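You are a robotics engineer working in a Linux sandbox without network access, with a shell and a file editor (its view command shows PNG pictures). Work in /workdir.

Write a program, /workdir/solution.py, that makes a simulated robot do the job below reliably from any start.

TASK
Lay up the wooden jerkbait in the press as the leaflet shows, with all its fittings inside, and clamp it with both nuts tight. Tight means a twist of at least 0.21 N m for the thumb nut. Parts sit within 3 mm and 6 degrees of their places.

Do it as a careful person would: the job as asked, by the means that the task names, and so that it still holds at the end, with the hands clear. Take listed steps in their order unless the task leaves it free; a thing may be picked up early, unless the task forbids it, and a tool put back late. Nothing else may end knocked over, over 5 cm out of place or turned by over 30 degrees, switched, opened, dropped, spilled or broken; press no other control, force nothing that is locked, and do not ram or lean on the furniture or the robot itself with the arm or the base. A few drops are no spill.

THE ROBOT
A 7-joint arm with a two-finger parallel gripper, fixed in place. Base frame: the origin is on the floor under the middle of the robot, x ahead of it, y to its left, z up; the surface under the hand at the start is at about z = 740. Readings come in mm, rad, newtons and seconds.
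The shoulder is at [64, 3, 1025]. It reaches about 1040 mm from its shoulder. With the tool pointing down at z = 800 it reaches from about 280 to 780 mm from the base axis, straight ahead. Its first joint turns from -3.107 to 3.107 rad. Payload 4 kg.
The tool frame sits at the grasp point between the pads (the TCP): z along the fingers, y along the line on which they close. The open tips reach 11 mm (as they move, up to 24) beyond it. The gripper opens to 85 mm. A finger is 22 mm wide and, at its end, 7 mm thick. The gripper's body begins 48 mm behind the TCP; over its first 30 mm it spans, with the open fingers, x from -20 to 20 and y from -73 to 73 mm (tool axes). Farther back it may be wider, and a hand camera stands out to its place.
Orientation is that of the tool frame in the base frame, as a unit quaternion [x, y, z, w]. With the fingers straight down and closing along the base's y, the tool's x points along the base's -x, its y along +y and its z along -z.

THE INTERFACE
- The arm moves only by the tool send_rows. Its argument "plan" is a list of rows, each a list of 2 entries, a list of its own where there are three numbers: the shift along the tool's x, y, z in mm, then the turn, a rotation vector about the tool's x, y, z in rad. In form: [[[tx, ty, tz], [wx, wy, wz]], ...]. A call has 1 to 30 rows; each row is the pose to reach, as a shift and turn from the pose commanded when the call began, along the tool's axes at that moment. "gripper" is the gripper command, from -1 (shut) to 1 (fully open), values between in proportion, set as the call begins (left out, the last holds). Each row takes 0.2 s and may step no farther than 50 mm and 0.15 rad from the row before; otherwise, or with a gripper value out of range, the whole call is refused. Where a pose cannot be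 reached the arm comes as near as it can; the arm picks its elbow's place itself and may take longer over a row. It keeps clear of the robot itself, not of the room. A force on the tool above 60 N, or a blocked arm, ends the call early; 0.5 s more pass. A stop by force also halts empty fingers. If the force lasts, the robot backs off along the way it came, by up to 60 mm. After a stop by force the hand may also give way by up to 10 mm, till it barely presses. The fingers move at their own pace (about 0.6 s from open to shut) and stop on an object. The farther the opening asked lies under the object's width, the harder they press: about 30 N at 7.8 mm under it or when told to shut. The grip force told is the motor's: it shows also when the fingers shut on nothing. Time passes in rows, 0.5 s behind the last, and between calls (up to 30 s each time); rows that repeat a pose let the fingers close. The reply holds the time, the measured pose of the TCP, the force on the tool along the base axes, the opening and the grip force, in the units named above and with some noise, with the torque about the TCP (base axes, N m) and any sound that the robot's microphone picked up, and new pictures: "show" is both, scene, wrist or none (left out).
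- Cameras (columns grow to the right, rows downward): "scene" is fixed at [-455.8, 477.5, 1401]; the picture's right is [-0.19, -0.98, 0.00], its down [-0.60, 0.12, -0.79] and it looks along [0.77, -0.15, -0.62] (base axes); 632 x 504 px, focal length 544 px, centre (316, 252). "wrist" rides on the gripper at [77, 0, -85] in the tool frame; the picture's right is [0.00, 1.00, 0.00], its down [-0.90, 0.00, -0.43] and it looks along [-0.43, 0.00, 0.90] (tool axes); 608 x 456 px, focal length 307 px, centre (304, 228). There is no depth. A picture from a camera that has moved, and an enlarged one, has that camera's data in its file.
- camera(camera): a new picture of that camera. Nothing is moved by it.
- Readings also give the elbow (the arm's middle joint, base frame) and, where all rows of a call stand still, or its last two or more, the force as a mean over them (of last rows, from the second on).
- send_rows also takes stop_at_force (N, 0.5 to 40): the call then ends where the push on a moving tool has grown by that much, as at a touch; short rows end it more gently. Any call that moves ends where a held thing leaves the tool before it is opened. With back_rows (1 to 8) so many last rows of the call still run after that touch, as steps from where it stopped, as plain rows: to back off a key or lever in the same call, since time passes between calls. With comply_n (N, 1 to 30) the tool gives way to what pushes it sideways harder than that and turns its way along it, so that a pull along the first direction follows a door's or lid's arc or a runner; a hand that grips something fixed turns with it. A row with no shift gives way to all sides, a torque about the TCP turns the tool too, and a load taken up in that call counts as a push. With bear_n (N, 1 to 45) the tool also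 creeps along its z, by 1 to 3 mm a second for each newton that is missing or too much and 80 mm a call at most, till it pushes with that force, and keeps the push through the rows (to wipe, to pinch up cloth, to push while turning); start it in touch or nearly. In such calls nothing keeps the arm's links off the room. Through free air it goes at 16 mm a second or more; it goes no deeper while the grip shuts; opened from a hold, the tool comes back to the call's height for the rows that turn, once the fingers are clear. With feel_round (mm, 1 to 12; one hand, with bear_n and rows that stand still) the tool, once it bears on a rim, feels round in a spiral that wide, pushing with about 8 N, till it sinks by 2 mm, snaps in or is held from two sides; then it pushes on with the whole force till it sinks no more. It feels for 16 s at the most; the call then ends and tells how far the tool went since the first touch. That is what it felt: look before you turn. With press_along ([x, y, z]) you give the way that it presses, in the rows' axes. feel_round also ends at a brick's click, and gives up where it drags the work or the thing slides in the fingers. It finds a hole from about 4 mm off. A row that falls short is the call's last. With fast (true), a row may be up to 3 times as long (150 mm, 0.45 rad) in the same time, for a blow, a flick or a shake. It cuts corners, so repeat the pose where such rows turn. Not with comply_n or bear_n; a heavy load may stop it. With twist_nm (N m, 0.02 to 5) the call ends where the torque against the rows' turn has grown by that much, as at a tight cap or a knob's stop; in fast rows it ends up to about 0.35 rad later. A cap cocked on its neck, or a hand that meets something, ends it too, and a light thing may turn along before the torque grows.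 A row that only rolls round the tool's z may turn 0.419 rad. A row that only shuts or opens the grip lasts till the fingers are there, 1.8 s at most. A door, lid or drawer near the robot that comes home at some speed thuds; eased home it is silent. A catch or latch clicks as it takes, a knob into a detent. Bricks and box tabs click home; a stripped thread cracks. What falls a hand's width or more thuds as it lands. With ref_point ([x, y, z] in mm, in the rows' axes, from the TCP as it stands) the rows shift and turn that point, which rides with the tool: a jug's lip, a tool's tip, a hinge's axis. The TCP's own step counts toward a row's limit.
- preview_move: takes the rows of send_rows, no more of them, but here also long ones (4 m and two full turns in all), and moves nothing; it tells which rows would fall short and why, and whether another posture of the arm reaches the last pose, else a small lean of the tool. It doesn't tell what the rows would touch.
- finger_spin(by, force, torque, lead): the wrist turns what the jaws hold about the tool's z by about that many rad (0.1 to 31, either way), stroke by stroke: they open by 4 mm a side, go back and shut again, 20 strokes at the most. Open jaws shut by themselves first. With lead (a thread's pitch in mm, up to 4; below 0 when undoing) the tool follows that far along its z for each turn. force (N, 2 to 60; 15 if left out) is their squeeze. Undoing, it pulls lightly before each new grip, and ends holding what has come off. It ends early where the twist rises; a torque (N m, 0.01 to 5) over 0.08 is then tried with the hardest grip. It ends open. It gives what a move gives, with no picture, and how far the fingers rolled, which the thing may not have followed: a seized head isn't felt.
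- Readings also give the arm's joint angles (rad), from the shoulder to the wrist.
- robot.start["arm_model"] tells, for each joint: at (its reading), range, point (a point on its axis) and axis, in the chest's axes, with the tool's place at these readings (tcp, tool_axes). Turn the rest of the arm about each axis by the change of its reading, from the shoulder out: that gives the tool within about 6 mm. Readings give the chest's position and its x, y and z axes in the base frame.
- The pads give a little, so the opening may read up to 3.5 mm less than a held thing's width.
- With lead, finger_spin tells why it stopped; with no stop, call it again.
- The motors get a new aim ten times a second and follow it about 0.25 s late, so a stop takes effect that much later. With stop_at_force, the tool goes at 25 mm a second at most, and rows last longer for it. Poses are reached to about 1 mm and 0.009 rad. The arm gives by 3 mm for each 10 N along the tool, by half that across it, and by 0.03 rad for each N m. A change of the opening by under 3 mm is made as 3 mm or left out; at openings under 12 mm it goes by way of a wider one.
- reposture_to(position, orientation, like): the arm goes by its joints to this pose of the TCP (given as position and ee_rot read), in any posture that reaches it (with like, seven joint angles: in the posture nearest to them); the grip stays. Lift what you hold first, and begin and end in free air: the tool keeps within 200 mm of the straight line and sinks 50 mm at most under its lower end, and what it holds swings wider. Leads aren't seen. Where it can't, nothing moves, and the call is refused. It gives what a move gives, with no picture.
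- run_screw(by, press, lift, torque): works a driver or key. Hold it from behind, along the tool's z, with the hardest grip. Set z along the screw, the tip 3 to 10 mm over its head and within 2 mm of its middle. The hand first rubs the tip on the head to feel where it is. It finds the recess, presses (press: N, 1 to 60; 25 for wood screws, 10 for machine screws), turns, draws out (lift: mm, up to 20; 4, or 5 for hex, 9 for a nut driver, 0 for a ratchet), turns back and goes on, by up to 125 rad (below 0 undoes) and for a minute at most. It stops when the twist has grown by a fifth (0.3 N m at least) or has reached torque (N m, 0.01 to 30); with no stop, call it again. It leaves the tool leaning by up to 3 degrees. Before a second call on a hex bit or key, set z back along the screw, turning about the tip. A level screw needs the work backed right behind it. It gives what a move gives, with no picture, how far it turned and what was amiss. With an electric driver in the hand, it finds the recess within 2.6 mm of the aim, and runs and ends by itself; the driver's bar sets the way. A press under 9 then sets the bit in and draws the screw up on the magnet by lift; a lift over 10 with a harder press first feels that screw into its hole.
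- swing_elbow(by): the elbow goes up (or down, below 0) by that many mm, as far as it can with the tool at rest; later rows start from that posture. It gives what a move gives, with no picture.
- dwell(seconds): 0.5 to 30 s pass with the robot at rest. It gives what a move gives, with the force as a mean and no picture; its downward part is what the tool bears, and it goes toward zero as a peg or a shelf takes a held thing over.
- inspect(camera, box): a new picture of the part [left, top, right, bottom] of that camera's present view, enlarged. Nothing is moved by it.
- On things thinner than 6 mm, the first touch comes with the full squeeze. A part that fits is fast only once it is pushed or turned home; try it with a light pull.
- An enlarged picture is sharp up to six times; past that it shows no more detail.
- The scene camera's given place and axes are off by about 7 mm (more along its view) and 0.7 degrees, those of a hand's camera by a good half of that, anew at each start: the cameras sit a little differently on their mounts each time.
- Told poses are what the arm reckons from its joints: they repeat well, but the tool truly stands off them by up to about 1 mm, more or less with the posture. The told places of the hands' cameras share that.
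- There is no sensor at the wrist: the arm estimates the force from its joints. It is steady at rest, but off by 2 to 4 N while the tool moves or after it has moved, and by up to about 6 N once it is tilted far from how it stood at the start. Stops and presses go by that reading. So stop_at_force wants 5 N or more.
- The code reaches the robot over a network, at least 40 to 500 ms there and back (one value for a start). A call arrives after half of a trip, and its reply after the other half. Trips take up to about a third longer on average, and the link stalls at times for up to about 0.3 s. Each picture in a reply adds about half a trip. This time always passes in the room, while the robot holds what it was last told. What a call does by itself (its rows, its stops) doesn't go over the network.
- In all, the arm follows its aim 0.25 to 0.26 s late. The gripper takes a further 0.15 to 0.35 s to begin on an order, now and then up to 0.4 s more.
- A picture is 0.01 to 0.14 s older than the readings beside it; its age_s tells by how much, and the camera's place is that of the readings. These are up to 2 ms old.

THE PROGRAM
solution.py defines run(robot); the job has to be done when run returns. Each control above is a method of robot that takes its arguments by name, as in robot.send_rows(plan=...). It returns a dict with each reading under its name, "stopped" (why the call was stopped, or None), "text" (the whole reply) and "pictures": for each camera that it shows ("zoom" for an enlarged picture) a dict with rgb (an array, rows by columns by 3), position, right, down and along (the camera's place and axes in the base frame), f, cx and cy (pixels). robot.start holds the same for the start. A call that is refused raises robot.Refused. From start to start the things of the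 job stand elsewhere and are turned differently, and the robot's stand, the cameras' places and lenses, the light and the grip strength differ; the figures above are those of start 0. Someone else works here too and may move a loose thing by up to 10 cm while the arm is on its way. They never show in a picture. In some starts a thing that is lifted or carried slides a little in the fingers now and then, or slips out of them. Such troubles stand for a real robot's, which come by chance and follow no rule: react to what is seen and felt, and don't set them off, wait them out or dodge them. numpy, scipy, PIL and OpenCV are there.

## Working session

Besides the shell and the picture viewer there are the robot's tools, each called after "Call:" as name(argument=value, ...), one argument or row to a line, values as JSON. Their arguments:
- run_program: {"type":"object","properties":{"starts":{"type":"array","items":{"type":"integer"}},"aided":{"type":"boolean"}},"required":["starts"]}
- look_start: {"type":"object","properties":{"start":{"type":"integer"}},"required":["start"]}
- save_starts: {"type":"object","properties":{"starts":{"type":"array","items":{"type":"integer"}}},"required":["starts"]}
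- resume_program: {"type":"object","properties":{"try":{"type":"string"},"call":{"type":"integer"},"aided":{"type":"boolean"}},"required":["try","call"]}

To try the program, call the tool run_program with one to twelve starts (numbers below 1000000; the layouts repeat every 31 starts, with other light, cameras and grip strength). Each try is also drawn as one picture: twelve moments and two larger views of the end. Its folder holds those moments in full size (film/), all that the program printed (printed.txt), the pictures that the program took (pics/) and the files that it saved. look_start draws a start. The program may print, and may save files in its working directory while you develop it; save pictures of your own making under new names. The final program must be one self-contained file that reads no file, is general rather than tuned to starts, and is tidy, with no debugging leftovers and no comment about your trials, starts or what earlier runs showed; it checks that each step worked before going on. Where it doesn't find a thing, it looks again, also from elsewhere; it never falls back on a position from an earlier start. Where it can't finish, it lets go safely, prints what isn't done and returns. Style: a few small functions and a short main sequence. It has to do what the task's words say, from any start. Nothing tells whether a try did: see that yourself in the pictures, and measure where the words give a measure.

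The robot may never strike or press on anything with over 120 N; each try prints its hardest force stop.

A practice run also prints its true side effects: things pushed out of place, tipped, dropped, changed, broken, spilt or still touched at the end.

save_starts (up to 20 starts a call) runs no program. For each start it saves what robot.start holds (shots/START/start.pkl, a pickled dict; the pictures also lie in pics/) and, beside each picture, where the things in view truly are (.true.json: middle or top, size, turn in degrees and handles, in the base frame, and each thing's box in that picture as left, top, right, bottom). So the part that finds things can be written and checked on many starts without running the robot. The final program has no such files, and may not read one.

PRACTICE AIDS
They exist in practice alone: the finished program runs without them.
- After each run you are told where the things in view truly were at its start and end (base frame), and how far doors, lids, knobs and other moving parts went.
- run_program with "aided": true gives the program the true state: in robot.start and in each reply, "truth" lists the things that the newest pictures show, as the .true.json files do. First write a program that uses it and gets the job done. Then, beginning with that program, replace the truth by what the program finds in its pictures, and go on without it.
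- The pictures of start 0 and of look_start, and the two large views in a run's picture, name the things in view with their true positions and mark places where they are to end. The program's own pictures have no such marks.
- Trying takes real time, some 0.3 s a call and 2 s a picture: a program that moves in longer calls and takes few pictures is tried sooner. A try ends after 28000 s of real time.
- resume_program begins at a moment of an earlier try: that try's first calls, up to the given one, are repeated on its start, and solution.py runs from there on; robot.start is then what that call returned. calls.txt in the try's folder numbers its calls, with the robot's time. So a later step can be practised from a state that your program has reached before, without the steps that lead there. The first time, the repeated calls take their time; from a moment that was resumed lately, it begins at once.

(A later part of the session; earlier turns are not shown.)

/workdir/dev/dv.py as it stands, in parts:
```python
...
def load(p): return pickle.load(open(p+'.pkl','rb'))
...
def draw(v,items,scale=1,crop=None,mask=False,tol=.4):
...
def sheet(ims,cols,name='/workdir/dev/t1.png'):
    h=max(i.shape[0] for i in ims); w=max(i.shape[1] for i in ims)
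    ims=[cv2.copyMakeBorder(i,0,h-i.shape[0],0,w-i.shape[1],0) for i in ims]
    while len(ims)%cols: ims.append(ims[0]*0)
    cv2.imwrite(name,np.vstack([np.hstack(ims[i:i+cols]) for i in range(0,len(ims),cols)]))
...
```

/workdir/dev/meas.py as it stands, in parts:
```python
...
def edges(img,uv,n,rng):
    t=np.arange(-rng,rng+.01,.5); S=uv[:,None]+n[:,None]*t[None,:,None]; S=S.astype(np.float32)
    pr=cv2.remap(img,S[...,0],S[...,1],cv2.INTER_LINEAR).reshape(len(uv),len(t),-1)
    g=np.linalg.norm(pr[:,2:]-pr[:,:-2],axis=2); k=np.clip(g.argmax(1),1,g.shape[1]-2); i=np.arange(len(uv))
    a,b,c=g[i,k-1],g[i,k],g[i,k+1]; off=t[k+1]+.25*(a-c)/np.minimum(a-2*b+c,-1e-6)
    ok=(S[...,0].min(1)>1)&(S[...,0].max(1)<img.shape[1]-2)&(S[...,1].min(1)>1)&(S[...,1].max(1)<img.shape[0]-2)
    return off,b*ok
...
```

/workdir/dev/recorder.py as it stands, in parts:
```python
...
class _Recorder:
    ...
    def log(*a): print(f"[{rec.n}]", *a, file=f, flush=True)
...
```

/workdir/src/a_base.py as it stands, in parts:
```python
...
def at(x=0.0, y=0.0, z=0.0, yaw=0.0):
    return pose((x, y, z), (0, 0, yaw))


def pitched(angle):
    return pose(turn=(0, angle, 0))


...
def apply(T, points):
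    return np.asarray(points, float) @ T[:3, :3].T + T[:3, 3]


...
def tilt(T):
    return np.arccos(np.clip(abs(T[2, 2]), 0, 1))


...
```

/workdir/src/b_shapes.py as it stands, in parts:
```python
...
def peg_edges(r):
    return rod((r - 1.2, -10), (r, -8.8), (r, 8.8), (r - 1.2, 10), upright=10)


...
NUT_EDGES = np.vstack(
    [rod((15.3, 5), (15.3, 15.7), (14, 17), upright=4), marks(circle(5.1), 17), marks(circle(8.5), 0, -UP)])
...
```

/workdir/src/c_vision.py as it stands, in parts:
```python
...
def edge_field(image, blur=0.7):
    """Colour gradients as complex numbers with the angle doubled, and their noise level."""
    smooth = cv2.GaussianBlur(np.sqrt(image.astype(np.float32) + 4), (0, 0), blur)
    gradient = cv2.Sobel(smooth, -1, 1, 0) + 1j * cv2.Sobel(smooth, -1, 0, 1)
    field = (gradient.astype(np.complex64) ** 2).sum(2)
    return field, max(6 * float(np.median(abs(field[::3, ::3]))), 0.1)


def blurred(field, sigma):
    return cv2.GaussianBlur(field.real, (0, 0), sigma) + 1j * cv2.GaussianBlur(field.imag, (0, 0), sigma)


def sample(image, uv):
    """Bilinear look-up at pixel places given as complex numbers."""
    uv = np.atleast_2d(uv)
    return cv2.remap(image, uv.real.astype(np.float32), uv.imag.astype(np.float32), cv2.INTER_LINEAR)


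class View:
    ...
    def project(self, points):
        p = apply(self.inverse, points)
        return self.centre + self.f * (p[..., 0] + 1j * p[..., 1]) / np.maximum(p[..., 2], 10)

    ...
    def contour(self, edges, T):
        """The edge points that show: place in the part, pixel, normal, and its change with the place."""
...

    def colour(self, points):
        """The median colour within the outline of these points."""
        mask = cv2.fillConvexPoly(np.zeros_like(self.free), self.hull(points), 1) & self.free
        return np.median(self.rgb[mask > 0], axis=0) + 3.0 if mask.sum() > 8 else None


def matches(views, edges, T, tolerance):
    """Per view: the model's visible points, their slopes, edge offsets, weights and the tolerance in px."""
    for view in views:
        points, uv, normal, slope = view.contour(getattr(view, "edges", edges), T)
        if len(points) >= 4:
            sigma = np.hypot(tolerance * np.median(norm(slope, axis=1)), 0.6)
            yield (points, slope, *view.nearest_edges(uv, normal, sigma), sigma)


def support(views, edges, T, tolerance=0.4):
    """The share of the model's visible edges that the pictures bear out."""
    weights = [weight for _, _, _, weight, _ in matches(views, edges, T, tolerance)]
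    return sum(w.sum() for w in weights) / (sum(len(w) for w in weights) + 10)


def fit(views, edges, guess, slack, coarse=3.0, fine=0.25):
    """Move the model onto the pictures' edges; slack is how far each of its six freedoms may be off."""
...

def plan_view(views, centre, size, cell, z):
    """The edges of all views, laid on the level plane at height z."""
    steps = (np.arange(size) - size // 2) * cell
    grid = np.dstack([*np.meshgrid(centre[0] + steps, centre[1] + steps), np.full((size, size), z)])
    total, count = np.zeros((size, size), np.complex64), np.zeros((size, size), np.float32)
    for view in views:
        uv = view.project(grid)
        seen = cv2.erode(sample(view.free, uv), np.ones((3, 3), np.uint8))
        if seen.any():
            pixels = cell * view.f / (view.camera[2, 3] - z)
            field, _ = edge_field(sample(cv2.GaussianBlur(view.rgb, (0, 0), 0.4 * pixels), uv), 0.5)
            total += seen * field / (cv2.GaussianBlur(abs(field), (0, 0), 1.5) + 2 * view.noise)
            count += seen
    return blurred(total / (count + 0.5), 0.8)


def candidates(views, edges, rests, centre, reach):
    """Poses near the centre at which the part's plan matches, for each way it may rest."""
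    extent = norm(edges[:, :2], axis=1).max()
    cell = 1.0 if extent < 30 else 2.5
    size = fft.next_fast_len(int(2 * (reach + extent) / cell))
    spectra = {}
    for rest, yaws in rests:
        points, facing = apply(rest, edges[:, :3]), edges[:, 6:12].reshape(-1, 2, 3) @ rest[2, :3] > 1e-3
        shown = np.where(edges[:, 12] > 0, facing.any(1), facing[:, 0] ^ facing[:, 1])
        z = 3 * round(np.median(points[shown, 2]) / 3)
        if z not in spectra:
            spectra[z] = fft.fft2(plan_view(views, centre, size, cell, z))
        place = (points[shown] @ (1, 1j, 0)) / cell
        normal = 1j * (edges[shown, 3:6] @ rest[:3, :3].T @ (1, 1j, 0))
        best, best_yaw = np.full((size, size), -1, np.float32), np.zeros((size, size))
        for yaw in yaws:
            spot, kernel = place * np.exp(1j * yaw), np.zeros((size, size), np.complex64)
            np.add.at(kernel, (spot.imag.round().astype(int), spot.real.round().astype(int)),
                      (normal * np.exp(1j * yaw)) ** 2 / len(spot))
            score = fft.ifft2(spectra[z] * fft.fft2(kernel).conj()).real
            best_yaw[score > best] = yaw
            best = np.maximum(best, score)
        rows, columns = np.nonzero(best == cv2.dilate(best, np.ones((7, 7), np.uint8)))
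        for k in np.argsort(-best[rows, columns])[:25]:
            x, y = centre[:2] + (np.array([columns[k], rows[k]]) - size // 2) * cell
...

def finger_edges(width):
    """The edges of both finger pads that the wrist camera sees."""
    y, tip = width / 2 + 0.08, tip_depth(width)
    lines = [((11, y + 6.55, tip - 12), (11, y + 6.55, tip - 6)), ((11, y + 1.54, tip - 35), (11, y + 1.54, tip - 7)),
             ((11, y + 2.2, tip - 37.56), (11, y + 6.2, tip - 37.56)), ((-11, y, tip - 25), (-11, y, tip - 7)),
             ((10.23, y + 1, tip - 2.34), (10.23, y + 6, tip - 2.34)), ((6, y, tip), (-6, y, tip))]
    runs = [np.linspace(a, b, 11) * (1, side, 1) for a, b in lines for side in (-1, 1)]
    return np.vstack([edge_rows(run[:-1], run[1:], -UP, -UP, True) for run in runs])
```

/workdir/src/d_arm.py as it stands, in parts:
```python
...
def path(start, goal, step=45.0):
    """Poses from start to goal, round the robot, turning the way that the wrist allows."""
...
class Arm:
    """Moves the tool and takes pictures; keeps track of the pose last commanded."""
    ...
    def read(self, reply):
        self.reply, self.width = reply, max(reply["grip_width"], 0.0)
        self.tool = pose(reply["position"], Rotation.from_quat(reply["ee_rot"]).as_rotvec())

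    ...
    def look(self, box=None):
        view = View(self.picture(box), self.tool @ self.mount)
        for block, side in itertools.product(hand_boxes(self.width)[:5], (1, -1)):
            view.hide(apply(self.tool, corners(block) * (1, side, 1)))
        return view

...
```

Call:
run_program(
  starts=[9,27,28,5,1,29,18,16],
  aided=true,
)

```text
start 9: the program ran to its end; ended at 31 s after 42 calls; force stops 0; side effects: none; picture: runs/013_start9/film.png
truly, at the start (base frame, mm): glue press middle [412.0, 478.0, 777.0], turned 21.0 degrees; grooved lure half middle [150.0, 645.0, 757.0], turned -30.0 degrees; wire harness middle [226.0, 778.0, 762.0], turned -30.0 degrees; large lead weight middle [703.0, 274.0, 759.0], turned 103.0 degrees; medium lead weight middle [642.0, 243.0, 761.0], turned -52.0 degrees; small lead weight middle [649.0, 338.0, 759.0], turned -44.0 degrees; red rattle middle [573.0, 367.0, 759.0], turned -83.0 degrees; beech dowel middle [517.0, 292.0, 761.0], turned -48.0 degrees; beech dowel middle [597.0, 344.0, 759.0], turned 76.0 degrees; plain lure half middle [190.0, 715.0, 757.0], turned -30.0 degrees; clamp bar middle [697.0, 219.0, 763.0], turned 42.0 degrees; thumb nut middle [484.0, 320.0, 753.0], turned -149.0 degrees; thumb nut middle [622.0, 419.0, 757.0], turned -74.0 degrees; weights board middle [637.0, 286.0, 747.0], turned -48.0 degrees
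truly, at the end (base frame, mm): glue press middle [412.0, 478.0, 777.0], turned 21.0 degrees; grooved lure half middle [150.0, 645.0, 757.0], turned -30.0 degrees; wire harness middle [226.0, 778.0, 762.0], turned -30.0 degrees; large lead weight middle [703.0, 274.0, 759.0], turned 103.0 degrees; medium lead weight middle [642.0, 243.0, 761.0], turned -52.0 degrees; small lead weight middle [649.0, 338.0, 759.0], turned -44.0 degrees; red rattle middle [573.0, 367.0, 759.0], turned -83.0 degrees; beech dowel middle [517.0, 292.0, 761.0], turned -48.0 degrees; beech dowel middle [597.0, 344.0, 759.0], turned 76.0 degrees; plain lure half middle [190.0, 715.0, 757.0], turned -30.0 degrees; clamp bar middle [697.0, 219.0, 763.0], turned 42.0 degrees; thumb nut middle [484.0, 320.0, 753.0], turned -149.0 degrees; thumb nut middle [622.0, 419.0, 757.0], turned -74.0 degrees; weights board middle [637.0, 286.0, 747.0], turned -48.0 degrees; jerkbait leaflet middle [690.0, 639.0, 873.0], turned -44.0 degrees
cal 0.9
calls 42 cpu 2

start 27: the program ran to its end; ended at 37 s after 42 calls; force stops 0; side effects: none; picture: runs/013_start27/film.png
truly, at the start (base frame, mm): glue press middle [356.0, 419.0, 777.0], turned -147.0 degrees; grooved lure half middle [115.0, 549.0, 757.0], turned -44.0 degrees; wire harness middle [220.0, 660.0, 762.0], turned -44.0 degrees; large lead weight middle [537.0, 198.0, 747.0], turned -133.0 degrees; medium lead weight middle [665.0, 126.0, 759.0], turned -92.0 degrees; small lead weight middle [642.0, 162.0, 759.0], turned 107.0 degrees; red rattle middle [727.0, 177.0, 759.0], turned -154.0 degrees; beech dowel middle [593.0, 229.0, 759.0], turned 10.0 degrees; beech dowel middle [701.0, 159.0, 759.0],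 turned -10.0 degrees; plain lure half middle [170.0, 607.0, 757.0], turned -44.0 degrees; clamp bar middle [722.0, 68.0, 763.0], turned 51.0 degrees; thumb nut middle [629.0, 207.0, 757.0], turned -39.0 degrees; thumb nut middle [659.0, 245.0, 757.0], turned 172.0 degrees; jerkbait board middle [174.0, 611.0, 750.0], turned -44.0 degrees
truly, at the end (base frame, mm): glue press middle [356.0, 419.0, 777.0], turned -147.0 degrees; grooved lure half middle [115.0, 549.0, 757.0], turned -44.0 degrees; wire harness middle [220.0, 660.0, 762.0], turned -44.0 degrees; large lead weight middle [537.0, 198.0, 747.0], turned -133.0 degrees; medium lead weight middle [665.0, 126.0, 759.0], turned -92.0 degrees; small lead weight middle [642.0, 162.0, 759.0], turned 107.0 degrees; red rattle middle [727.0, 177.0, 759.0], turned -154.0 degrees; beech dowel middle [593.0, 229.0, 759.0], turned 10.0 degrees; beech dowel middle [701.0, 159.0, 759.0], turned -10.0 degrees; plain lure half middle [170.0, 607.0, 757.0], turned -44.0 degrees; clamp bar middle [722.0, 68.0, 763.0], turned 51.0 degrees; thumb nut middle [629.0, 207.0, 757.0], turned -39.0 degrees; thumb nut middle [659.0, 245.0, 757.0], turned 172.0 degrees; jerkbait leaflet middle [699.0, 523.0, 873.0], turned -53.0 degrees; weights board middle [652.0, 124.0, 747.0], turned -39.0 degrees
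cal 0.78
calls 42 cpu 2

start 28: the program ran to its end; ended at 40 s after 42 calls; force stops 0; side effects: none; picture: runs/013_start28/film.png
truly, at the start (base frame, mm): glue press middle [439.0, 381.0, 777.0], turned 118.0 degrees; grooved lure half middle [54.0, 584.0, 757.0], turned 148.0 degrees; wire harness middle [226.0, 645.0, 762.0], turned -46.0 degrees; large lead weight middle [527.0, 203.0, 747.0], turned -135.0 degrees; medium lead weight middle [609.0, 118.0, 759.0], turned 115.0 degrees; small lead weight middle [512.0, 154.0, 759.0], turned -150.0 degrees; red rattle middle [691.0, 101.0, 759.0], turned -14.0 degrees; beech dowel middle [624.0, 139.0, 759.0], turned 52.0 degrees; beech dowel middle [604.0, 255.0, 759.0], turned 47.0 degrees; plain lure half middle [174.0, 595.0, 757.0], turned -46.0 degrees; clamp bar middle [756.0, 101.0, 762.0], turned -135.0 degrees; thumb nut middle [578.0, 230.0, 757.0], turned 58.0 degrees; thumb nut middle [645.0, 214.0, 757.0], turned 173.0 degrees; weights board middle [612.0, 99.0, 747.0], turned -45.0 degrees
truly, at the end (base frame, mm): glue press middle [439.0, 381.0, 777.0], turned 118.0 degrees; grooved lure half middle [54.0, 584.0, 757.0], turned 148.0 degrees; wire harness middle [226.0, 645.0, 762.0], turned -46.0 degrees; large lead weight middle [527.0, 203.0, 747.0], turned -135.0 degrees; medium lead weight middle [609.0, 118.0, 759.0], turned 115.0 degrees; small lead weight middle [512.0, 154.0, 759.0], turned -150.0 degrees; red rattle middle [691.0, 101.0, 759.0], turned -14.0 degrees; beech dowel middle [624.0, 139.0, 759.0], turned 52.0 degrees; beech dowel middle [604.0, 255.0, 759.0], turned 47.0 degrees; plain lure half middle [174.0, 595.0, 757.0], turned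 -46.0 degrees; clamp bar middle [756.0, 101.0, 762.0], turned -135.0 degrees; thumb nut middle [578.0, 230.0, 757.0], turned 58.0 degrees; thumb nut middle [645.0, 214.0, 757.0], turned 173.0 degrees; jerkbait leaflet middle [600.0, 572.0, 873.0], turned -39.0 degrees; weights board middle [612.0, 99.0, 747.0], turned -45.0 degrees
cal 0.89
calls 42 cpu 2

start 5: the program ran to its end; ended at 34 s after 42 calls; force stops 0; side effects: none; picture: runs/013_start5/film.png
truly, at the start (base frame, mm): glue press middle [475.0, 323.0, 777.0], turned -124.0 degrees; grooved lure half middle [193.0, 453.0, 757.0], turned -59.0 degrees; wire harness middle [325.0, 531.0, 762.0], turned -59.0 degrees; large lead weight middle [729.0, 138.0, 759.0], turned -85.0 degrees; medium lead weight middle [547.0, 161.0, 759.0], turned -112.0 degrees; small lead weight middle [646.0, 137.0, 759.0], turned -155.0 degrees; red rattle middle [689.0, 135.0, 759.0], turned 93.0 degrees; beech dowel middle [663.0, 225.0, 753.0], turned -8.0 degrees; beech dowel middle [587.0, 179.0, 753.0], turned 166.0 degrees; plain lure half middle [262.0, 494.0, 757.0], turned -59.0 degrees; clamp bar middle [712.0, 36.0, 763.0], turned 44.0 degrees; thumb nut middle [638.0, 186.0, 757.0], turned -46.0 degrees; thumb nut middle [690.0, 77.0, 757.0], turned -34.0 degrees; weights board middle [650.0, 101.0, 747.0], turned -46.0 degrees
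truly, at the end (base frame, mm): glue press middle [475.0, 323.0, 777.0], turned -124.0 degrees; grooved lure half middle [193.0, 453.0, 757.0], turned -59.0 degrees; wire harness middle [325.0, 531.0, 762.0], turned -59.0 degrees; large lead weight middle [729.0, 138.0, 759.0], turned -85.0 degrees; medium lead weight middle [547.0, 161.0, 759.0], turned -112.0 degrees; small lead weight middle [646.0, 137.0, 759.0], turned -155.0 degrees; red rattle middle [689.0, 135.0, 759.0], turned 93.0 degrees; beech dowel middle [663.0, 225.0, 753.0], turned -8.0 degrees; beech dowel middle [587.0, 179.0, 753.0], turned 166.0 degrees; plain lure half middle [262.0, 494.0, 757.0], turned -59.0 degrees; clamp bar middle [712.0, 36.0, 763.0], turned 44.0 degrees; thumb nut middle [638.0, 186.0, 757.0], turned -46.0 degrees; thumb nut middle [690.0, 77.0, 757.0], turned -34.0 degrees; weights board middle [650.0, 101.0, 747.0], turned -46.0 degrees; jerkbait leaflet middle [664.0, 560.0, 873.0], turned -51.0 degrees
cal 0.92
calls 42 cpu 2

start 1: the program ran to its end; ended at 41 s after 42 calls; force stops 0; side effects: none; picture: runs/013_start1/film.png
truly, at the start (base frame, mm): glue press middle [389.0, 461.0, 777.0], turned -139.0 degrees; grooved lure half middle [126.0, 590.0, 757.0], turned -54.0 degrees; wire harness middle [250.0, 678.0, 762.0], turned -54.0 degrees; large lead weight middle [607.0, 104.0, 761.0], turned -44.0 degrees; medium lead weight middle [628.0, 223.0, 759.0], turned -62.0 degrees; small lead weight middle [545.0, 261.0, 759.0], turned 50.0 degrees; red rattle middle [679.0, 297.0, 759.0], turned 85.0 degrees; beech dowel middle [521.0, 187.0, 761.0], turned -44.0 degrees; plain lure half middle [191.0, 636.0, 757.0],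 turned -54.0 degrees; clamp bar middle [693.0, 92.0, 763.0], turned -122.0 degrees; thumb nut middle [600.0, 295.0, 757.0], turned 19.0 degrees; thumb nut middle [683.0, 218.0, 757.0], turned -44.0 degrees; weights board middle [641.0, 189.0, 747.0], turned -44.0 degrees
truly, at the end (base frame, mm): glue press middle [389.0, 461.0, 777.0], turned -139.0 degrees; grooved lure half middle [126.0, 590.0, 757.0], turned -54.0 degrees; wire harness middle [250.0, 678.0, 762.0], turned -54.0 degrees; large lead weight middle [607.0, 104.0, 761.0], turned -44.0 degrees; medium lead weight middle [628.0, 223.0, 759.0], turned -62.0 degrees; small lead weight middle [545.0, 261.0, 759.0], turned 50.0 degrees; red rattle middle [679.0, 297.0, 759.0], turned 85.0 degrees; beech dowel middle [521.0, 187.0, 761.0], turned -44.0 degrees; beech dowel middle [706.0, 261.0, 759.0], turned 2.0 degrees; plain lure half middle [191.0, 636.0, 757.0], turned -54.0 degrees; clamp bar middle [693.0, 92.0, 763.0], turned -122.0 degrees; thumb nut middle [600.0, 295.0, 757.0], turned 19.0 degrees; thumb nut middle [683.0, 218.0, 757.0], turned -44.0 degrees; weights board middle [641.0, 189.0, 747.0], turned -44.0 degrees; jerkbait leaflet middle [660.0, 660.0, 873.0], turned -56.0 degrees
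cal 0.9
calls 42 cpu 2

start 29: the program ran to its end; ended at 49 s after 42 calls; force stops 0; side effects: none; picture: runs/013_start29/film.png
truly, at the start (base frame, mm): glue press middle [421.0, 365.0, 777.0], turned 68.0 degrees; grooved lure half middle [175.0, 519.0, 757.0], turned -46.0 degrees; wire harness middle [285.0, 624.0, 762.0], turned -46.0 degrees; large lead weight middle [629.0, 35.0, 761.0], turned -43.0 degrees; medium lead weight middle [622.0, 249.0, 759.0], turned 141.0 degrees; small lead weight middle [583.0, 204.0, 759.0], turned 157.0 degrees; red rattle middle [770.0, 163.0, 759.0], turned 169.0 degrees; beech dowel middle [733.0, 150.0, 759.0], turned -84.0 degrees; plain lure half middle [233.0, 574.0, 757.0], turned -46.0 degrees; clamp bar middle [727.0, 60.0, 763.0], turned 47.0 degrees; thumb nut middle [644.0, 206.0, 757.0], turned -43.0 degrees; thumb nut middle [700.0, 179.0, 757.0], turned 41.0 degrees; weights board middle [661.0, 121.0, 747.0], turned -43.0 degrees
truly, at the end (base frame, mm): glue press middle [421.0, 365.0, 777.0], turned 68.0 degrees; grooved lure half middle [175.0, 519.0, 757.0], turned -46.0 degrees; wire harness middle [285.0, 624.0, 762.0], turned -46.0 degrees; large lead weight middle [629.0, 35.0, 761.0], turned -43.0 degrees; medium lead weight middle [622.0, 249.0, 759.0], turned 141.0 degrees; small lead weight middle [583.0, 204.0, 759.0], turned 157.0 degrees; red rattle middle [770.0, 163.0, 759.0], turned 169.0 degrees; beech dowel middle [732.0, 114.0, 759.0], turned 95.0 degrees; beech dowel middle [733.0, 150.0, 759.0], turned -84.0 degrees; plain lure half middle [233.0, 574.0, 757.0], turned -46.0 degrees; clamp bar middle [727.0, 60.0, 763.0], turned 47.0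 degrees; thumb nut middle [644.0, 206.0, 757.0], turned -43.0 degrees; thumb nut middle [700.0, 179.0, 757.0], turned 41.0 degrees; weights board middle [661.0, 121.0, 747.0], turned -43.0 degrees; jerkbait leaflet middle [701.0, 521.0, 873.0], turned -49.0 degrees
cal 0.85
calls 42 cpu 2

start 18: the program ran to its end; ended at 42 s after 42 calls; force stops 0; side effects: none; picture: runs/013_start18/film.png
truly, at the start (base frame, mm): glue press middle [415.0, 364.0, 777.0], turned -147.0 degrees; grooved lure half middle [184.0, 478.0, 757.0], turned -26.0 degrees; wire harness middle [250.0, 615.0, 762.0], turned -26.0 degrees; large lead weight middle [600.0, 70.0, 759.0], turned -109.0 degrees; medium lead weight middle [583.0, 205.0, 759.0], turned -39.0 degrees; small lead weight middle [652.0, 198.0, 759.0], turned -5.0 degrees; red rattle middle [616.0, 216.0, 759.0], turned -145.0 degrees; beech dowel middle [631.0, 88.0, 759.0], turned -125.0 degrees; beech dowel middle [534.0, 250.0, 759.0], turned -23.0 degrees; plain lure half middle [219.0, 550.0, 757.0], turned -26.0 degrees; clamp bar middle [747.0, 168.0, 760.0], turned 125.0 degrees; thumb nut middle [665.0, 155.0, 757.0], turned 159.0 degrees; thumb nut middle [614.0, 315.0, 757.0], turned -46.0 degrees; jerkbait board middle [221.0, 554.0, 750.0], turned -26.0 degrees
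truly, at the end (base frame, mm): glue press middle [415.0, 364.0, 777.0], turned -147.0 degrees; grooved lure half middle [184.0, 478.0, 757.0], turned -26.0 degrees; wire harness middle [250.0, 615.0, 762.0], turned -26.0 degrees; large lead weight middle [600.0, 70.0, 759.0], turned -109.0 degrees; medium lead weight middle [583.0, 205.0, 759.0], turned -39.0 degrees; small lead weight middle [652.0, 198.0, 759.0], turned -5.0 degrees; red rattle middle [616.0, 216.0, 759.0], turned -145.0 degrees; beech dowel middle [631.0, 88.0, 759.0], turned -125.0 degrees; beech dowel middle [534.0, 250.0, 759.0], turned -23.0 degrees; plain lure half middle [219.0, 550.0, 757.0], turned -26.0 degrees; clamp bar middle [747.0, 168.0, 760.0], turned 125.0 degrees; thumb nut middle [665.0, 155.0, 757.0], turned 159.0 degrees; thumb nut middle [614.0, 315.0, 757.0], turned -46.0 degrees; weights board middle [595.0, 178.0, 747.0], turned -49.0 degrees
cal 0.86
calls 42 cpu 2

start 16: the program ran to its end; ended at 35 s after 42 calls; force stops 0; side effects: none; picture: runs/013_start16/film.png
truly, at the start (base frame, mm): glue press middle [357.0, 441.0, 777.0], turned -2.0 degrees; grooved lure half middle [34.0, 672.0, 757.0], turned -42.0 degrees; wire harness middle [202.0, 777.0, 762.0], turned -32.0 degrees; large lead weight middle [662.0, 207.0, 759.0], turned 42.0 degrees; medium lead weight middle [567.0, 318.0, 759.0], turned -168.0 degrees; small lead weight middle [554.0, 169.0, 761.0], turned -41.0 degrees; red rattle middle [611.0, 236.0, 759.0], turned -105.0 degrees; beech dowel middle [630.0, 328.0, 759.0], turned 100.0 degrees; beech dowel middle [672.0, 176.0, 759.0], turned 115.0 degrees; plain lure half middle [92.0, 755.0, 757.0],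 turned -37.0 degrees; clamp bar middle [696.0, 157.0, 763.0], turned 49.0 degrees; thumb nut middle [610.0, 300.0, 757.0], turned -41.0 degrees; thumb nut middle [726.0, 277.0, 757.0], turned -177.0 degrees; weights board middle [629.0, 216.0, 747.0], turned -41.0 degrees
truly, at the end (base frame, mm): glue press middle [357.0, 441.0, 777.0], turned -2.0 degrees; grooved lure half middle [34.0, 672.0, 757.0], turned -42.0 degrees; wire harness middle [202.0, 777.0, 762.0], turned -32.0 degrees; large lead weight middle [662.0, 207.0, 759.0], turned 42.0 degrees; medium lead weight middle [567.0, 318.0, 759.0], turned -168.0 degrees; small lead weight middle [554.0, 169.0, 761.0], turned -41.0 degrees; red rattle middle [611.0, 236.0, 759.0], turned -105.0 degrees; beech dowel middle [630.0, 328.0, 759.0], turned 100.0 degrees; beech dowel middle [672.0, 176.0, 759.0], turned 115.0 degrees; plain lure half middle [92.0, 755.0, 757.0], turned -37.0 degrees; clamp bar middle [696.0, 157.0, 763.0], turned 49.0 degrees; thumb nut middle [610.0, 300.0, 757.0], turned -41.0 degrees; thumb nut middle [726.0, 277.0, 757.0], turned -177.0 degrees; jerkbait leaflet middle [679.0, 613.0, 873.0], turned -41.0 degrees; weights board middle [629.0, 216.0, 747.0], turned -41.0 degrees
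cal 0.92
calls 42 cpu 2
```

```bash
cd /workdir; cat runs/013_start1/log.txt; cat >> dev/dv.py <<'E'
def records(run):
    d=f'/workdir/runs/{run}'; f=open(d+'/rec.pkl','rb'); start=pickle.load(f); R=[]
    files=sorted(p for p in glob.glob(d+'/pics/*.png') if not os.path.basename(p).startswith('000_')); 
    files.sort(key=lambda p:int(os.path.basename(p).split('_')[0])); k=0
    while True:
        try: r=pickle.load(f)
        except EOFError: break
        if isinstance(r[2],dict):
            for name in sorted(r[2]['pictures']): r[2]['pictures'][name]['file']=files[k]; k+=1
        R.append(r)
    return start,R
class Replay:
    class Refused(Exception): pass
    class End(BaseException): pass
    def __init__(s,run,stop=None): s.start,s.R=records(run); s.n=0; s.stop=stop or len(s.R)
    def __getattr__(s,name):
        def call(**kw):
            if s.n>=s.stop: raise s.End('end')
            nm,k0,r=s.R[s.n]; s.n+=1
            if nm!=name: raise s.End(f'diverged at {s.n}: {nm} vs {name}')
            if isinstance(r,str): raise s.Refused(r)
            r=dict(r); r['pictures']={k:dict(p,rgb=cv2.imread(p['file'])[...,::-1].copy()) for k,p in r['pictures'].items()}
            return r
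        return call
def truth_of(R):
    out=[]
    for r in R:
        if isinstance(r[2],dict):
            for t in r[2].get('truth') or []:
                if not any(o['name']==t['name'] and norm(np.subtract(o['centre'],t['centre']))<3 for o in out): out.append(t)
    return out
def views_of(run,first=0,last=10**9,mount=None):
    rp=Replay(run); arm=Arm(rp); arm.mount=mount if mount is not None else pickle.load(open(f'/workdir/runs/{run}/mount.pkl','rb')); out=[]
    for i,(nm,kw,r) in enumerate(rp.R[:last]):
        if isinstance(r,str): continue
        if nm in('inspect','camera'):
            if i+1>=first: rp.n=i; out.append(arm.look(kw.get('box'))); out[-1].call=i+1; out[-1].tool=arm.tool.copy(); out[-1].width=arm.width
        elif 'position' in r: arm.read(r)
    return out
E
cat > dev/t_show.py <<'E'
from dv import *
ims=[]
for s,names in [(9,['thumb nut']),(27,['large lead weight']),(28,['large lead weight']),(5,['beech dowel']),(29,['beech dowel']),(1,['beech dowel'])]:
    vs=views_of(f'013_start{s}',8); T=truth_of(records(f'013_start{s}')[1])
    t=[t for t in T if t['name'] in names]; t=max(t,key=lambda t:t['tilt']+t['centre'][0]/100-t['centre'][1]/200); P=np.array(t['centre']); print(s,t)
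    ok=[v for v in vs if sample(v.free,v.project(P))[0,0]]; ok.sort(key=lambda v:norm(v.camera[:3,3]-P)); print(len(ok))
    ims+=[draw(v,[],crop=(P,110)) for v in ok[:2]]
sheet(ims,4)
E
cd dev; python3 t_show.py
```

```text
[1] [0.044, 0.286, 0.007, 1.452, 0.002, 1.4, 0.002]
[8] None [1.293, 0.379, -0.578, 1.681, 0.389, 0.644, -0.321] True [-0.21  0.24 -0.07]
[13] None [0.871, 0.225, -0.487, 1.864, 0.225, 0.565, -0.194] True [-0.16  0.67 -0.04]
[18] None [0.571, 0.199, -0.328, 1.834, 0.124, 0.682, -0.113] True [ 0.2  -0.13 -0.44]
[23] None [0.318, 0.236, -0.171, 1.78, 0.065, 0.693, -0.051] True [-0.03  0.47 -0.  ]
[28] None [0.061, 0.18, -0.014, 1.852, -0.002, 0.665, 0.005] True [-0.18  0.17  0.01]
[33] None [0.22, 0.531, -0.059, 1.325, 0.047, 0.935, -0.035] True [-0.04 -1.07  0.12]
[38] None [0.534, 0.513, -0.169, 1.36, 0.122, 0.925, -0.087] True [ 0.16  0.01 -0.02]
9 {'name': 'thumb nut', 'centre': [484.0, 320.0, 753.0], 'size': [30.0, 30.0, 17.0], 'yaw': -149.0, 'tilt': 58, 'foot_top_z': [731.0, 774.0]}
4
27 {'name': 'large lead weight', 'centre': [537.0, 198.0, 747.0], 'size': [14.0, 14.0, 20.0], 'yaw': -133.0, 'tilt': 90, 'foot_top_z': [738.0, 755.0]}
5
28 {'name': 'large lead weight', 'centre': [527.0, 203.0, 747.0], 'size': [14.0, 14.0, 20.0], 'yaw': -135.0, 'tilt': 90, 'foot_top_z': [737.0, 757.0]}
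5
5 {'name': 'beech dowel', 'centre': [663.0, 225.0, 753.0], 'size': [8.0, 8.0, 20.0], 'yaw': -8.0, 'tilt': 90, 'foot_top_z': [748.0, 758.0]}
5
29 {'name': 'beech dowel', 'centre': [732.0, 114.0, 759.0], 'size': [8.0, 8.0, 20.0], 'yaw': 95.0, 'tilt': 0, 'foot_top_z': [749.0, 769.0]}
5
1 {'name': 'beech dowel', 'centre': [706.0, 261.0, 759.0], 'size': [8.0, 8.0, 20.0], 'yaw': 2.0, 'tilt': 0, 'foot_top_z': [749.0, 769.0]}
5
```

View /workdir/dev/t1.png

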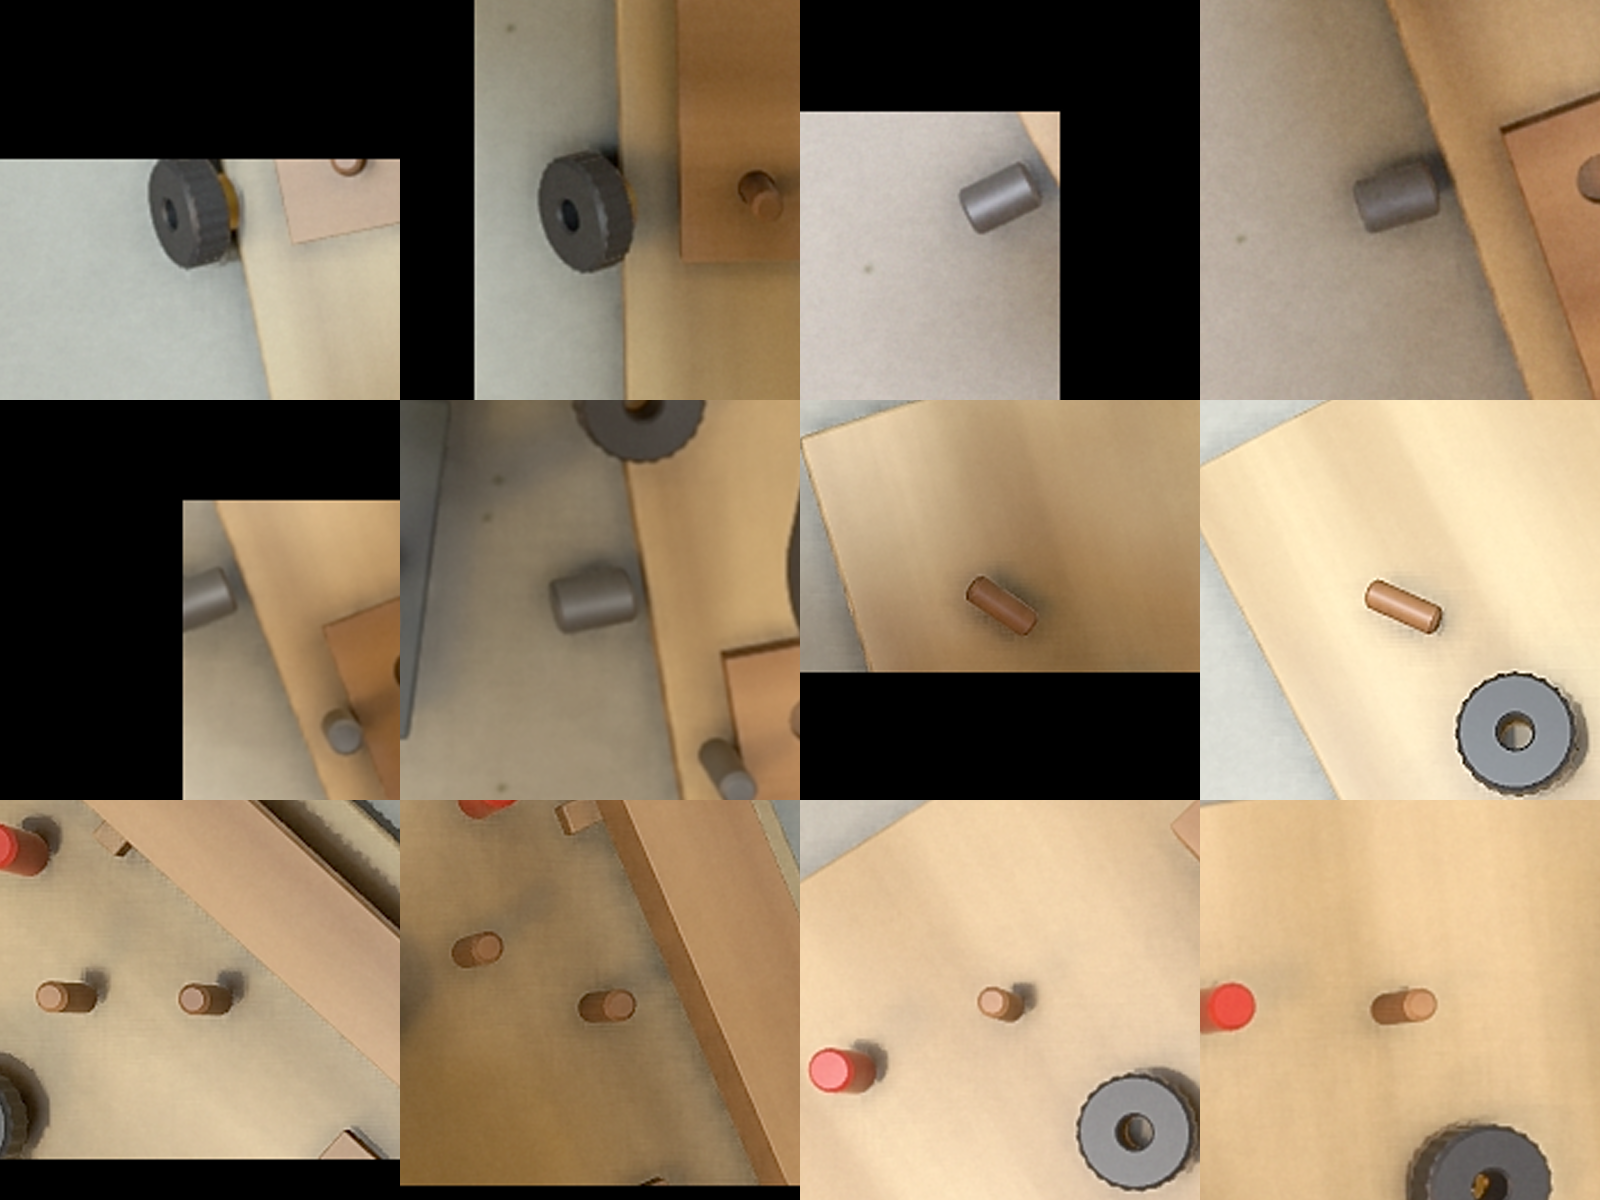

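```bash
cd /workdir; python3 - <<'E'
p='src/c_vision.py'; s=open(p).read()
i=s.index('def plan_view'); j=s.index('def finger_edges')
s=s[:i]+'''def plan_view(views, centre, size, cell, z):
    """The edges of all views, laid on the level plane at height z."""
    steps = (np.arange(size) - size // 2) * cell
    grid = np.dstack([*np.meshgrid(centre[0] + steps, centre[1] + steps), np.full((size, size), z)])
    total, count = np.zeros((size, size), np.complex64), np.zeros((size, size), np.float32)
    for view in views:
        x, y, w, h = 8 * np.array(cv2.boundingRect(sample(view.free, view.project(grid[::8, ::8]))))
        if w and h:
            patch = np.s_[max(y - 8, 0):y + h, max(x - 8, 0):x + w]
            uv = view.project(grid[patch])
            seen = cv2.erode(sample(view.free, uv), np.ones((3, 3), np.uint8))
            pixels = cell * view.f / (view.camera[2, 3] - z)
            field, _ = edge_field(sample(cv2.GaussianBlur(view.rgb, (0, 0), 0.4 * pixels), uv), 0.5)
            total[patch] += seen * field / (cv2.GaussianBlur(abs(field), (0, 0), 1.5) + 2 * view.noise)
            count[patch] += seen
    return blurred(total / (count + 0.5), 0.8)


class Area:
    """A square piece of the table as some views show it, to be searched for parts."""

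    def __init__(self, views, centre, reach, cell):
        self.views, self.centre, self.cell = views, centre[:2], cell
        self.size, self.spectra = fft.next_fast_len(int(2 * reach / cell)), {}

    def candidates(self, edges, rest, yaws, count):
        """The poses at which the plan of a part that rests like this matches best."""
        points, facing = apply(rest, edges[:, :3]), edges[:, 6:12].reshape(-1, 2, 3) @ rest[2, :3] > 1e-3
        shown = np.where(edges[:, 12] > 0, facing.any(1), facing[:, 0] ^ facing[:, 1])
        z = 4 * round(np.median(points[shown, 2]) / 4)
        if z not in self.spectra:
            self.spectra[z] = fft.fft2(plan_view(self.views, self.centre, self.size, self.cell, z))
        place = (points[shown] @ (1, 1j, 0)) / self.cell
        normal = 1j * (edges[shown, 3:6] @ rest[:3, :3].T @ (1, 1j, 0))
        best, best_yaw = np.full((2, self.size, self.size), -1, np.float32)
        for yaw in yaws:
            spot, kernel = place * np.exp(1j * yaw), np.zeros_like(self.spectra[z])
            np.add.at(kernel, (spot.imag.round().astype(int), spot.real.round().astype(int)),
                      (normal * np.exp(1j * yaw)) ** 2 / len(spot))
            score = fft.ifft2(self.spectra[z] * fft.fft2(kernel).conj()).real
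            best_yaw[score > best] = yaw
            best = np.maximum(best, score)
        rows, columns = np.nonzero(best == cv2.dilate(best, np.ones((7, 7), np.uint8)))
        places = self.centre + (np.c_[columns, rows] - self.size // 2) * self.cell
        return [at(*places[k], 0, best_yaw[rows[k], columns[k]]) @ rest
                for k in np.argsort(-best[rows, columns])[:count]]


'''+s[j:]
s=s.replace('''    for view in views:
        points, uv, normal, slope = view.contour(''','''    for view in views:
        if not view.may_show(edges, T):
            continue
        points, uv, normal, slope = view.contour(''') if 0 else s
s=s.replace('''    def colour(self, points):''','''    def shows(self, points):
        return sample(self.free, self.project(points)).any()

    def colour(self, points):''')
open(p,'w').write(s)
E
cat > dev/t_small.py <<'E'
from dv import *
def turns(n,span=2*np.pi): return np.arange(n)*span/n
K={'large lead weight':7,'medium lead weight':5.8,'small lead weight':4.7,'beech dowel':4,'thumb nut':None}
for s in map(int,sys.argv[1:]):
    vs=views_of(f'013_start{s}',8)[8:]; T=truth_of(records(f'013_start{s}')[1]); c=np.array([t for t in T if t['name']=='weights board'][0]['centre'])
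    A=Area(vs,c,280,1.0); t0=time.time(); out=[]
    for n,r in K.items():
        if r: e=peg_edges(r); rests=[(at(z=z+10),[0]) for z in (740,749,755)]+[(at(z=z+r)@pitched(np.pi/2),turns(12,np.pi)) for z in (740,749,755)]+[(at(z=z+9)@pitched(.9),turns(16)) for z in (740,749)]
        else: e=NUT_EDGES; rests=[(at(z=z),[0]) for z in (740,749,755)]+[(at(z=z+13)@pitched(a)@at(z=-8.5),turns(16)) for z in (740,749) for a in (.5,1.0,1.57)]
        C=[(P,[v for v in vs if v.shows(P[:3,3])]) for rest,yaws in rests for P in A.candidates(e,rest,yaws,20)]
        C.sort(key=lambda c:-support(c[1],e,c[0],1.0))
        F=[(fit(w,e,P,(3,3,3,.15,.15,.001),1.5),w) for P,w in C[:14]]
        out+=[(support(w,e,P,.3),n,P,w,e) for P,w in F]
    out.sort(key=lambda o:-o[0]); keep=[]
    for o in out:
        near=[k for k in keep if norm(k[0][2][:3,3]-o[2][:3,3])<12]
        if not near: keep.append([o])
        elif all(k[1]!=o[1] for k in near[0]): near[0].append(o)
    print(s,round(time.time()-t0,1))
    for k in keep[:11]:
        q,n,P,w,e=k[0]; c=apply(P,[0,0,8.5*(n=='thumb nut')]); t=min(T,key=lambda t:norm(t['centre']-c)); d=c-t['centre']
        col=[v.colour(apply(P,e[:,:3]*.7)) for v in w]; col=np.log(np.median([x for x in col if x is not None],0))
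        print('  ',round(q,2),n[:6],'|',t['name'][:6] if norm(d)<8 else '--',d.round(1) if norm(d)<8 else c.round(),round(np.degrees(tilt(P))),t['tilt'],(col[:2]-col[1:]),len(w),[(x[1][:1],round(float(x[0]),2)) for x in k[1:2]])
E
cd dev; python3 t_small.py 9 27 28 5 > /tmp/a.txt & python3 t_small.py 1 29 18 16 > /tmp/b.txt; wait; cat /tmp/a.txt /tmp/b.txt
```

```text
9 4.0
   0.64 medium | medium [-3.2 -0.9  0.3] 0 0 [0.07 0.07] 4 [('s', 0.54)]
   0.63 large  | large  [-3.4 -1.  -0.1] 1 0 [-0.05  0.  ] 5 [('m', 0.44)]
   0.63 beech  | beech  [-2.4 -0.5  0.8] 0 0 [0.39 0.48] 5 [('s', 0.5)]
   0.62 medium | red ra [-2.7 -0.9  0.6] 1 0 [1.23 0.17] 5 [('s', 0.44)]
   0.6 small  | small  [-3.1 -0.8  0.1] 1 0 [0.1  0.25] 5 [('b', 0.51)]
   0.51 thumb  | thumb  [-2.3 -0.4  0.6] 1 0 [-0.07 -0.04] 5 []
   0.51 beech  | beech  [-2.8 -0.7  2.1] 2 0 [0.57 0.85] 3 [('s', 0.48)]
   0.5 small  | -- [520. 196. 747.] 86 0 [-0.03  0.09] 4 [('m', 0.47)]
   0.5 beech  | -- [454.  33. 765.] 4 0 [0.03 0.07] 1 []
   0.44 small  | -- [534. 181. 747.] 45 0 [-0.01  0.11] 4 [('m', 0.41)]
   0.43 thumb  | thumb  [-2.4 -0.3  1.2] 59 58 [0.06 0.2 ] 4 []
27 4.0
   0.64 medium | medium [-0.6 -0.2  0.4] 1 0 [0.1  0.06] 5 [('s', 0.47)]
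   0.63 beech  | beech  [-0.2  0.3  1.2] 0 0 [0.55 0.53] 4 [('s', 0.46)]
   0.63 small  | small  [ 0.3 -0.1  0.6] 0 0 [0.14 0.09] 5 [('b', 0.54)]
   0.61 beech  | beech  [-0.1  0.2  0.6] 1 0 [0.44 0.53] 5 [('s', 0.49)]
   0.59 medium | red ra [-0.1 -0.1  0.5] 1 0 [1.31 0.32] 5 [('s', 0.44)]
   0.57 thumb  | thumb  [0.1 0.7 1.7] 2 0 [ 0.03 -0.05] 5 [('s', 0.37)]
   0.56 thumb  | thumb  [-0.5  0.2  1.8] 1 0 [ 0.05 -0.03] 4 [('s', 0.38)]
   0.56 beech  | -- [554.  20. 751.] 86 0 [0.05 0.04] 3 [('s', 0.5)]
   0.53 large  | large  [0.2 1.  0.1] 88 90 [0.06 0.  ] 5 [('b', 0.42)]
   0.43 beech  | -- [406. -75. 759.] 3 90 [0.11 0.02] 1 [('s', 0.42)]
   0.43 small  | -- [576.   1. 746.] 83 0 [0.07 0.1 ] 4 [('b', 0.43)]
28 3.7
   0.67 medium | medium [-0.7  1.  -0. ] 1 0 [0.08 0.06] 4 [('s', 0.5)]
   0.62 beech  | beech  [-0.5  1.5  0.4] 0 0 [0.51 0.59] 5 [('s', 0.47)]
   0.59 medium | red ra [-0.6  1.3  0. ] 2 0 [1.19 0.43] 4 [('s', 0.42)]
   0.57 beech  | beech  [-0.8  0.6  1.2] 0 0 [0.48 0.57] 5 [('s', 0.42)]
   0.57 small  | small  [-0.9  1.5  0. ] 1 0 [0.11 0.34] 3 [('b', 0.48)]
   0.57 thumb  | thumb  [-0.7 -0.1  0.3] 5 0 [0.06 0.07] 5 [('s', 0.37)]
   0.56 thumb  | thumb  [-1.2  0.9  1.4] 2 0 [0.07 0.07] 4 []
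   0.5 large  | large  [-0.7  1.5  0.2] 88 90 [0.1  0.12] 5 []
   0.49 beech  | -- [603. -18. 755.] 86 0 [0.37 0.44] 3 [('s', 0.46)]
   0.49 medium | -- [502.   4. 745.] 88 0 [0.03 0.19] 2 [('b', 0.49)]
   0.48 beech  | -- [731. 109. 752.] 77 5 [0.33 0.52] 4 [('s', 0.46)]
5 3.9
   0.74 small  | small  [-1.4 -1.   1.7] 0 0 [0.15 0.23] 5 [('b', 0.51)]
   0.74 medium | red ra [-1.6 -0.8  1.9] 0 0 [1.15 0.28] 4 [('l', 0.43)]
   0.71 large  | large  [-1.2 -1.1  1.7] 0 0 [-0.03 -0.01] 5 [('m', 0.49)]
   0.71 medium | medium [-0.7 -1.4  1.2] 1 0 [0.12 0.05] 5 [('s', 0.51)]
   0.67 thumb  | thumb  [-1.4 -1.1  1.8] 1 0 [-0.02 -0.03] 5 [('s', 0.41)]
   0.65 beech  | beech  [-1.  -1.7  1.6] 89 90 [0.36 0.45] 4 [('s', 0.47)]
   0.63 beech  | beech  [-1.5 -1.3  1. ] 90 90 [0.39 0.44] 5 [('s', 0.5)]
   0.63 thumb  | thumb  [-1.1 -0.5  2.3] 0 0 [-0.01 -0.02] 5 [('s', 0.4)]
   0.55 beech  | -- [ 404. -110.  760.] 9 0 [0.07 0.06] 1 [('s', 0.52)]
   0.48 beech  | -- [539.   8. 754.] 86 0 [0.   0.03] 4 [('s', 0.47)]
   0.47 large  | -- [653.  58. 747.] 11 0 [0.19 0.31] 5 []
1 3.9
   0.7 small  | small  [-1.2 -1.   1.1] 1 0 [0.13 0.15] 4 [('b', 0.56)]
   0.66 medium | medium [-1.8 -1.5  1.5] 0 0 [0.1  0.06] 5 [('s', 0.48)]
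   0.65 beech  | beech  [-1.3 -1.6  1. ] 1 0 [0.51 0.63] 5 [('s', 0.49)]
   0.62 medium | red ra [-1.5 -1.4  0.8] 0 0 [1.11 0.3 ] 5 [('s', 0.4)]
   0.62 large  | large  [-1.6 -1.5  1.8] 2 0 [0.05 0.03] 5 [('m', 0.49)]
   0.6 thumb  | thumb  [-1.5 -1.7  2. ] 1 0 [0.03 0.02] 5 [('s', 0.38)]
   0.59 beech  | beech  [-1.4 -0.6  1.9] 1 0 [0.6  0.67] 5 [('s', 0.5)]
   0.58 thumb  | thumb  [-1.6 -1.2  1.9] 2 0 [0.05 0.01] 5 [('s', 0.42)]
   0.56 beech  | -- [531.  92. 747.] 85 0 [0.   0.04] 3 [('s', 0.56)]
   0.5 beech  | -- [454.   7. 765.] 4 0 [0.11 0.07] 1 [('s', 0.48)]
   0.47 small  | -- [448.   6. 749.] 5 0 [0.11 0.09] 1 [('b', 0.44)]
29 3.9
   0.7 medium | medium [ 0.8 -2.4  0.2] 0 0 [0.08 0.14] 5 [('l', 0.49)]
   0.65 thumb  | thumb  [ 0.1 -2.3  1. ] 1 0 [0.   0.03] 4 []
   0.64 thumb  | -- [840. 361. 753.] 89 0 [0.05 0.12] 1 []
   0.64 beech  | beech  [-0.2 -1.8  1.7] 1 0 [0.44 0.64] 5 [('s', 0.48)]
   0.64 beech  | beech  [ 0.  -1.9  1.6] 0 0 [0.44 0.58] 5 [('s', 0.47)]
   0.63 small  | small  [ 1.1 -1.9  0. ] 0 0 [0.17 0.3 ] 4 [('b', 0.54)]
   0.61 large  | large  [-0.1 -1.9  1.5] 4 0 [-0.01  0.01] 5 [('m', 0.47)]
   0.6 medium | red ra [ 0.5 -2.3  1.6] 1 0 [1.33 0.47] 5 [('l', 0.37)]
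   0.58 beech  | -- [ 402. -138.  765.] 7 0 [0.08 0.05] 1 []
   0.58 thumb  | thumb  [ 0.5 -2.3  1.5] 2 0 [0.   0.03] 5 []
   0.57 small  | -- [446. -81. 749.] 42 0 [0.1  0.11] 1 [('b', 0.49)]
18 3.8
   0.69 large  | large  [-0.9 -0.3  1.1] 0 0 [0.12 0.04] 4 [('m', 0.47)]
   0.66 beech  | beech  [-1.4 -0.1  1.4] 1 0 [0.56 0.53] 4 [('s', 0.42)]
   0.66 beech  | beech  [-1.3  0.5  0.5] 1 0 [0.59 0.69] 3 [('s', 0.46)]
   0.63 medium | medium [-0.8  0.1  1.2] 1 0 [0.13 0.06] 5 [('s', 0.45)]
   0.63 medium | red ra [-1. -0.  1.] 1 0 [1.25 0.3 ] 4 [('s', 0.42)]
   0.62 small  | small  [-0.8  0.2  1.1] 0 0 [0.26 0.18] 4 [('b', 0.54)]
   0.6 thumb  | thumb  [-1.   0.5  1.7] 2 0 [0.11 0.04] 5 [('s', 0.37)]
   0.56 thumb  | thumb  [-1.3 -0.2  2.6] 1 0 [0.12 0.04] 3 [('s', 0.35)]
   0.51 beech  | -- [480.  91. 751.] 82 0 [0.12 0.17] 4 [('m', 0.44)]
   0.44 large  | -- [520. 227. 747.] 6 0 [0.32 0.29] 4 []
   0.42 large  | -- [552.  97. 749.] 10 0 [0.34 0.32] 4 []
16 4.0
   0.72 beech  | beech  [-0.3 -0.4  0.6] 0 0 [0.46 0.61] 4 [('s', 0.51)]
   0.7 beech  | beech  [ 0.  -0.6  1.2] 0 0 [0.44 0.5 ] 5 [('s', 0.45)]
   0.7 medium | medium [-0.9 -0.7  1.4] 1 0 [0.09 0.12] 5 [('s', 0.45)]
   0.7 large  | large  [-0.7 -0.8  0.7] 0 0 [-0.01  0.  ] 4 [('m', 0.49)]
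   0.67 thumb  | thumb  [-0.9 -0.7  1.9] 1 0 [0.01 0.  ] 5 [('s', 0.39)]
   0.66 medium | red ra [-1.  -0.3  1.2] 0 0 [1.16 0.23] 5 [('l', 0.38)]
   0.65 small  | small  [-0.6 -0.6  1.4] 1 0 [0.17 0.13] 4 [('b', 0.52)]
   0.62 thumb  | thumb  [-0.9 -0.2  1. ] 0 0 [0.03 0.02] 4 [('s', 0.4)]
   0.52 beech  | -- [526. 115. 752.] 87 0 [0.05 0.16] 4 [('s', 0.51)]
   0.5 beech  | -- [394. -11. 759.] 57 0 [0.19 0.3 ] 1 []
   0.45 small  | -- [606.  54. 763.] 6 0 [0.15 0.21] 3 [('m', 0.39)]
```

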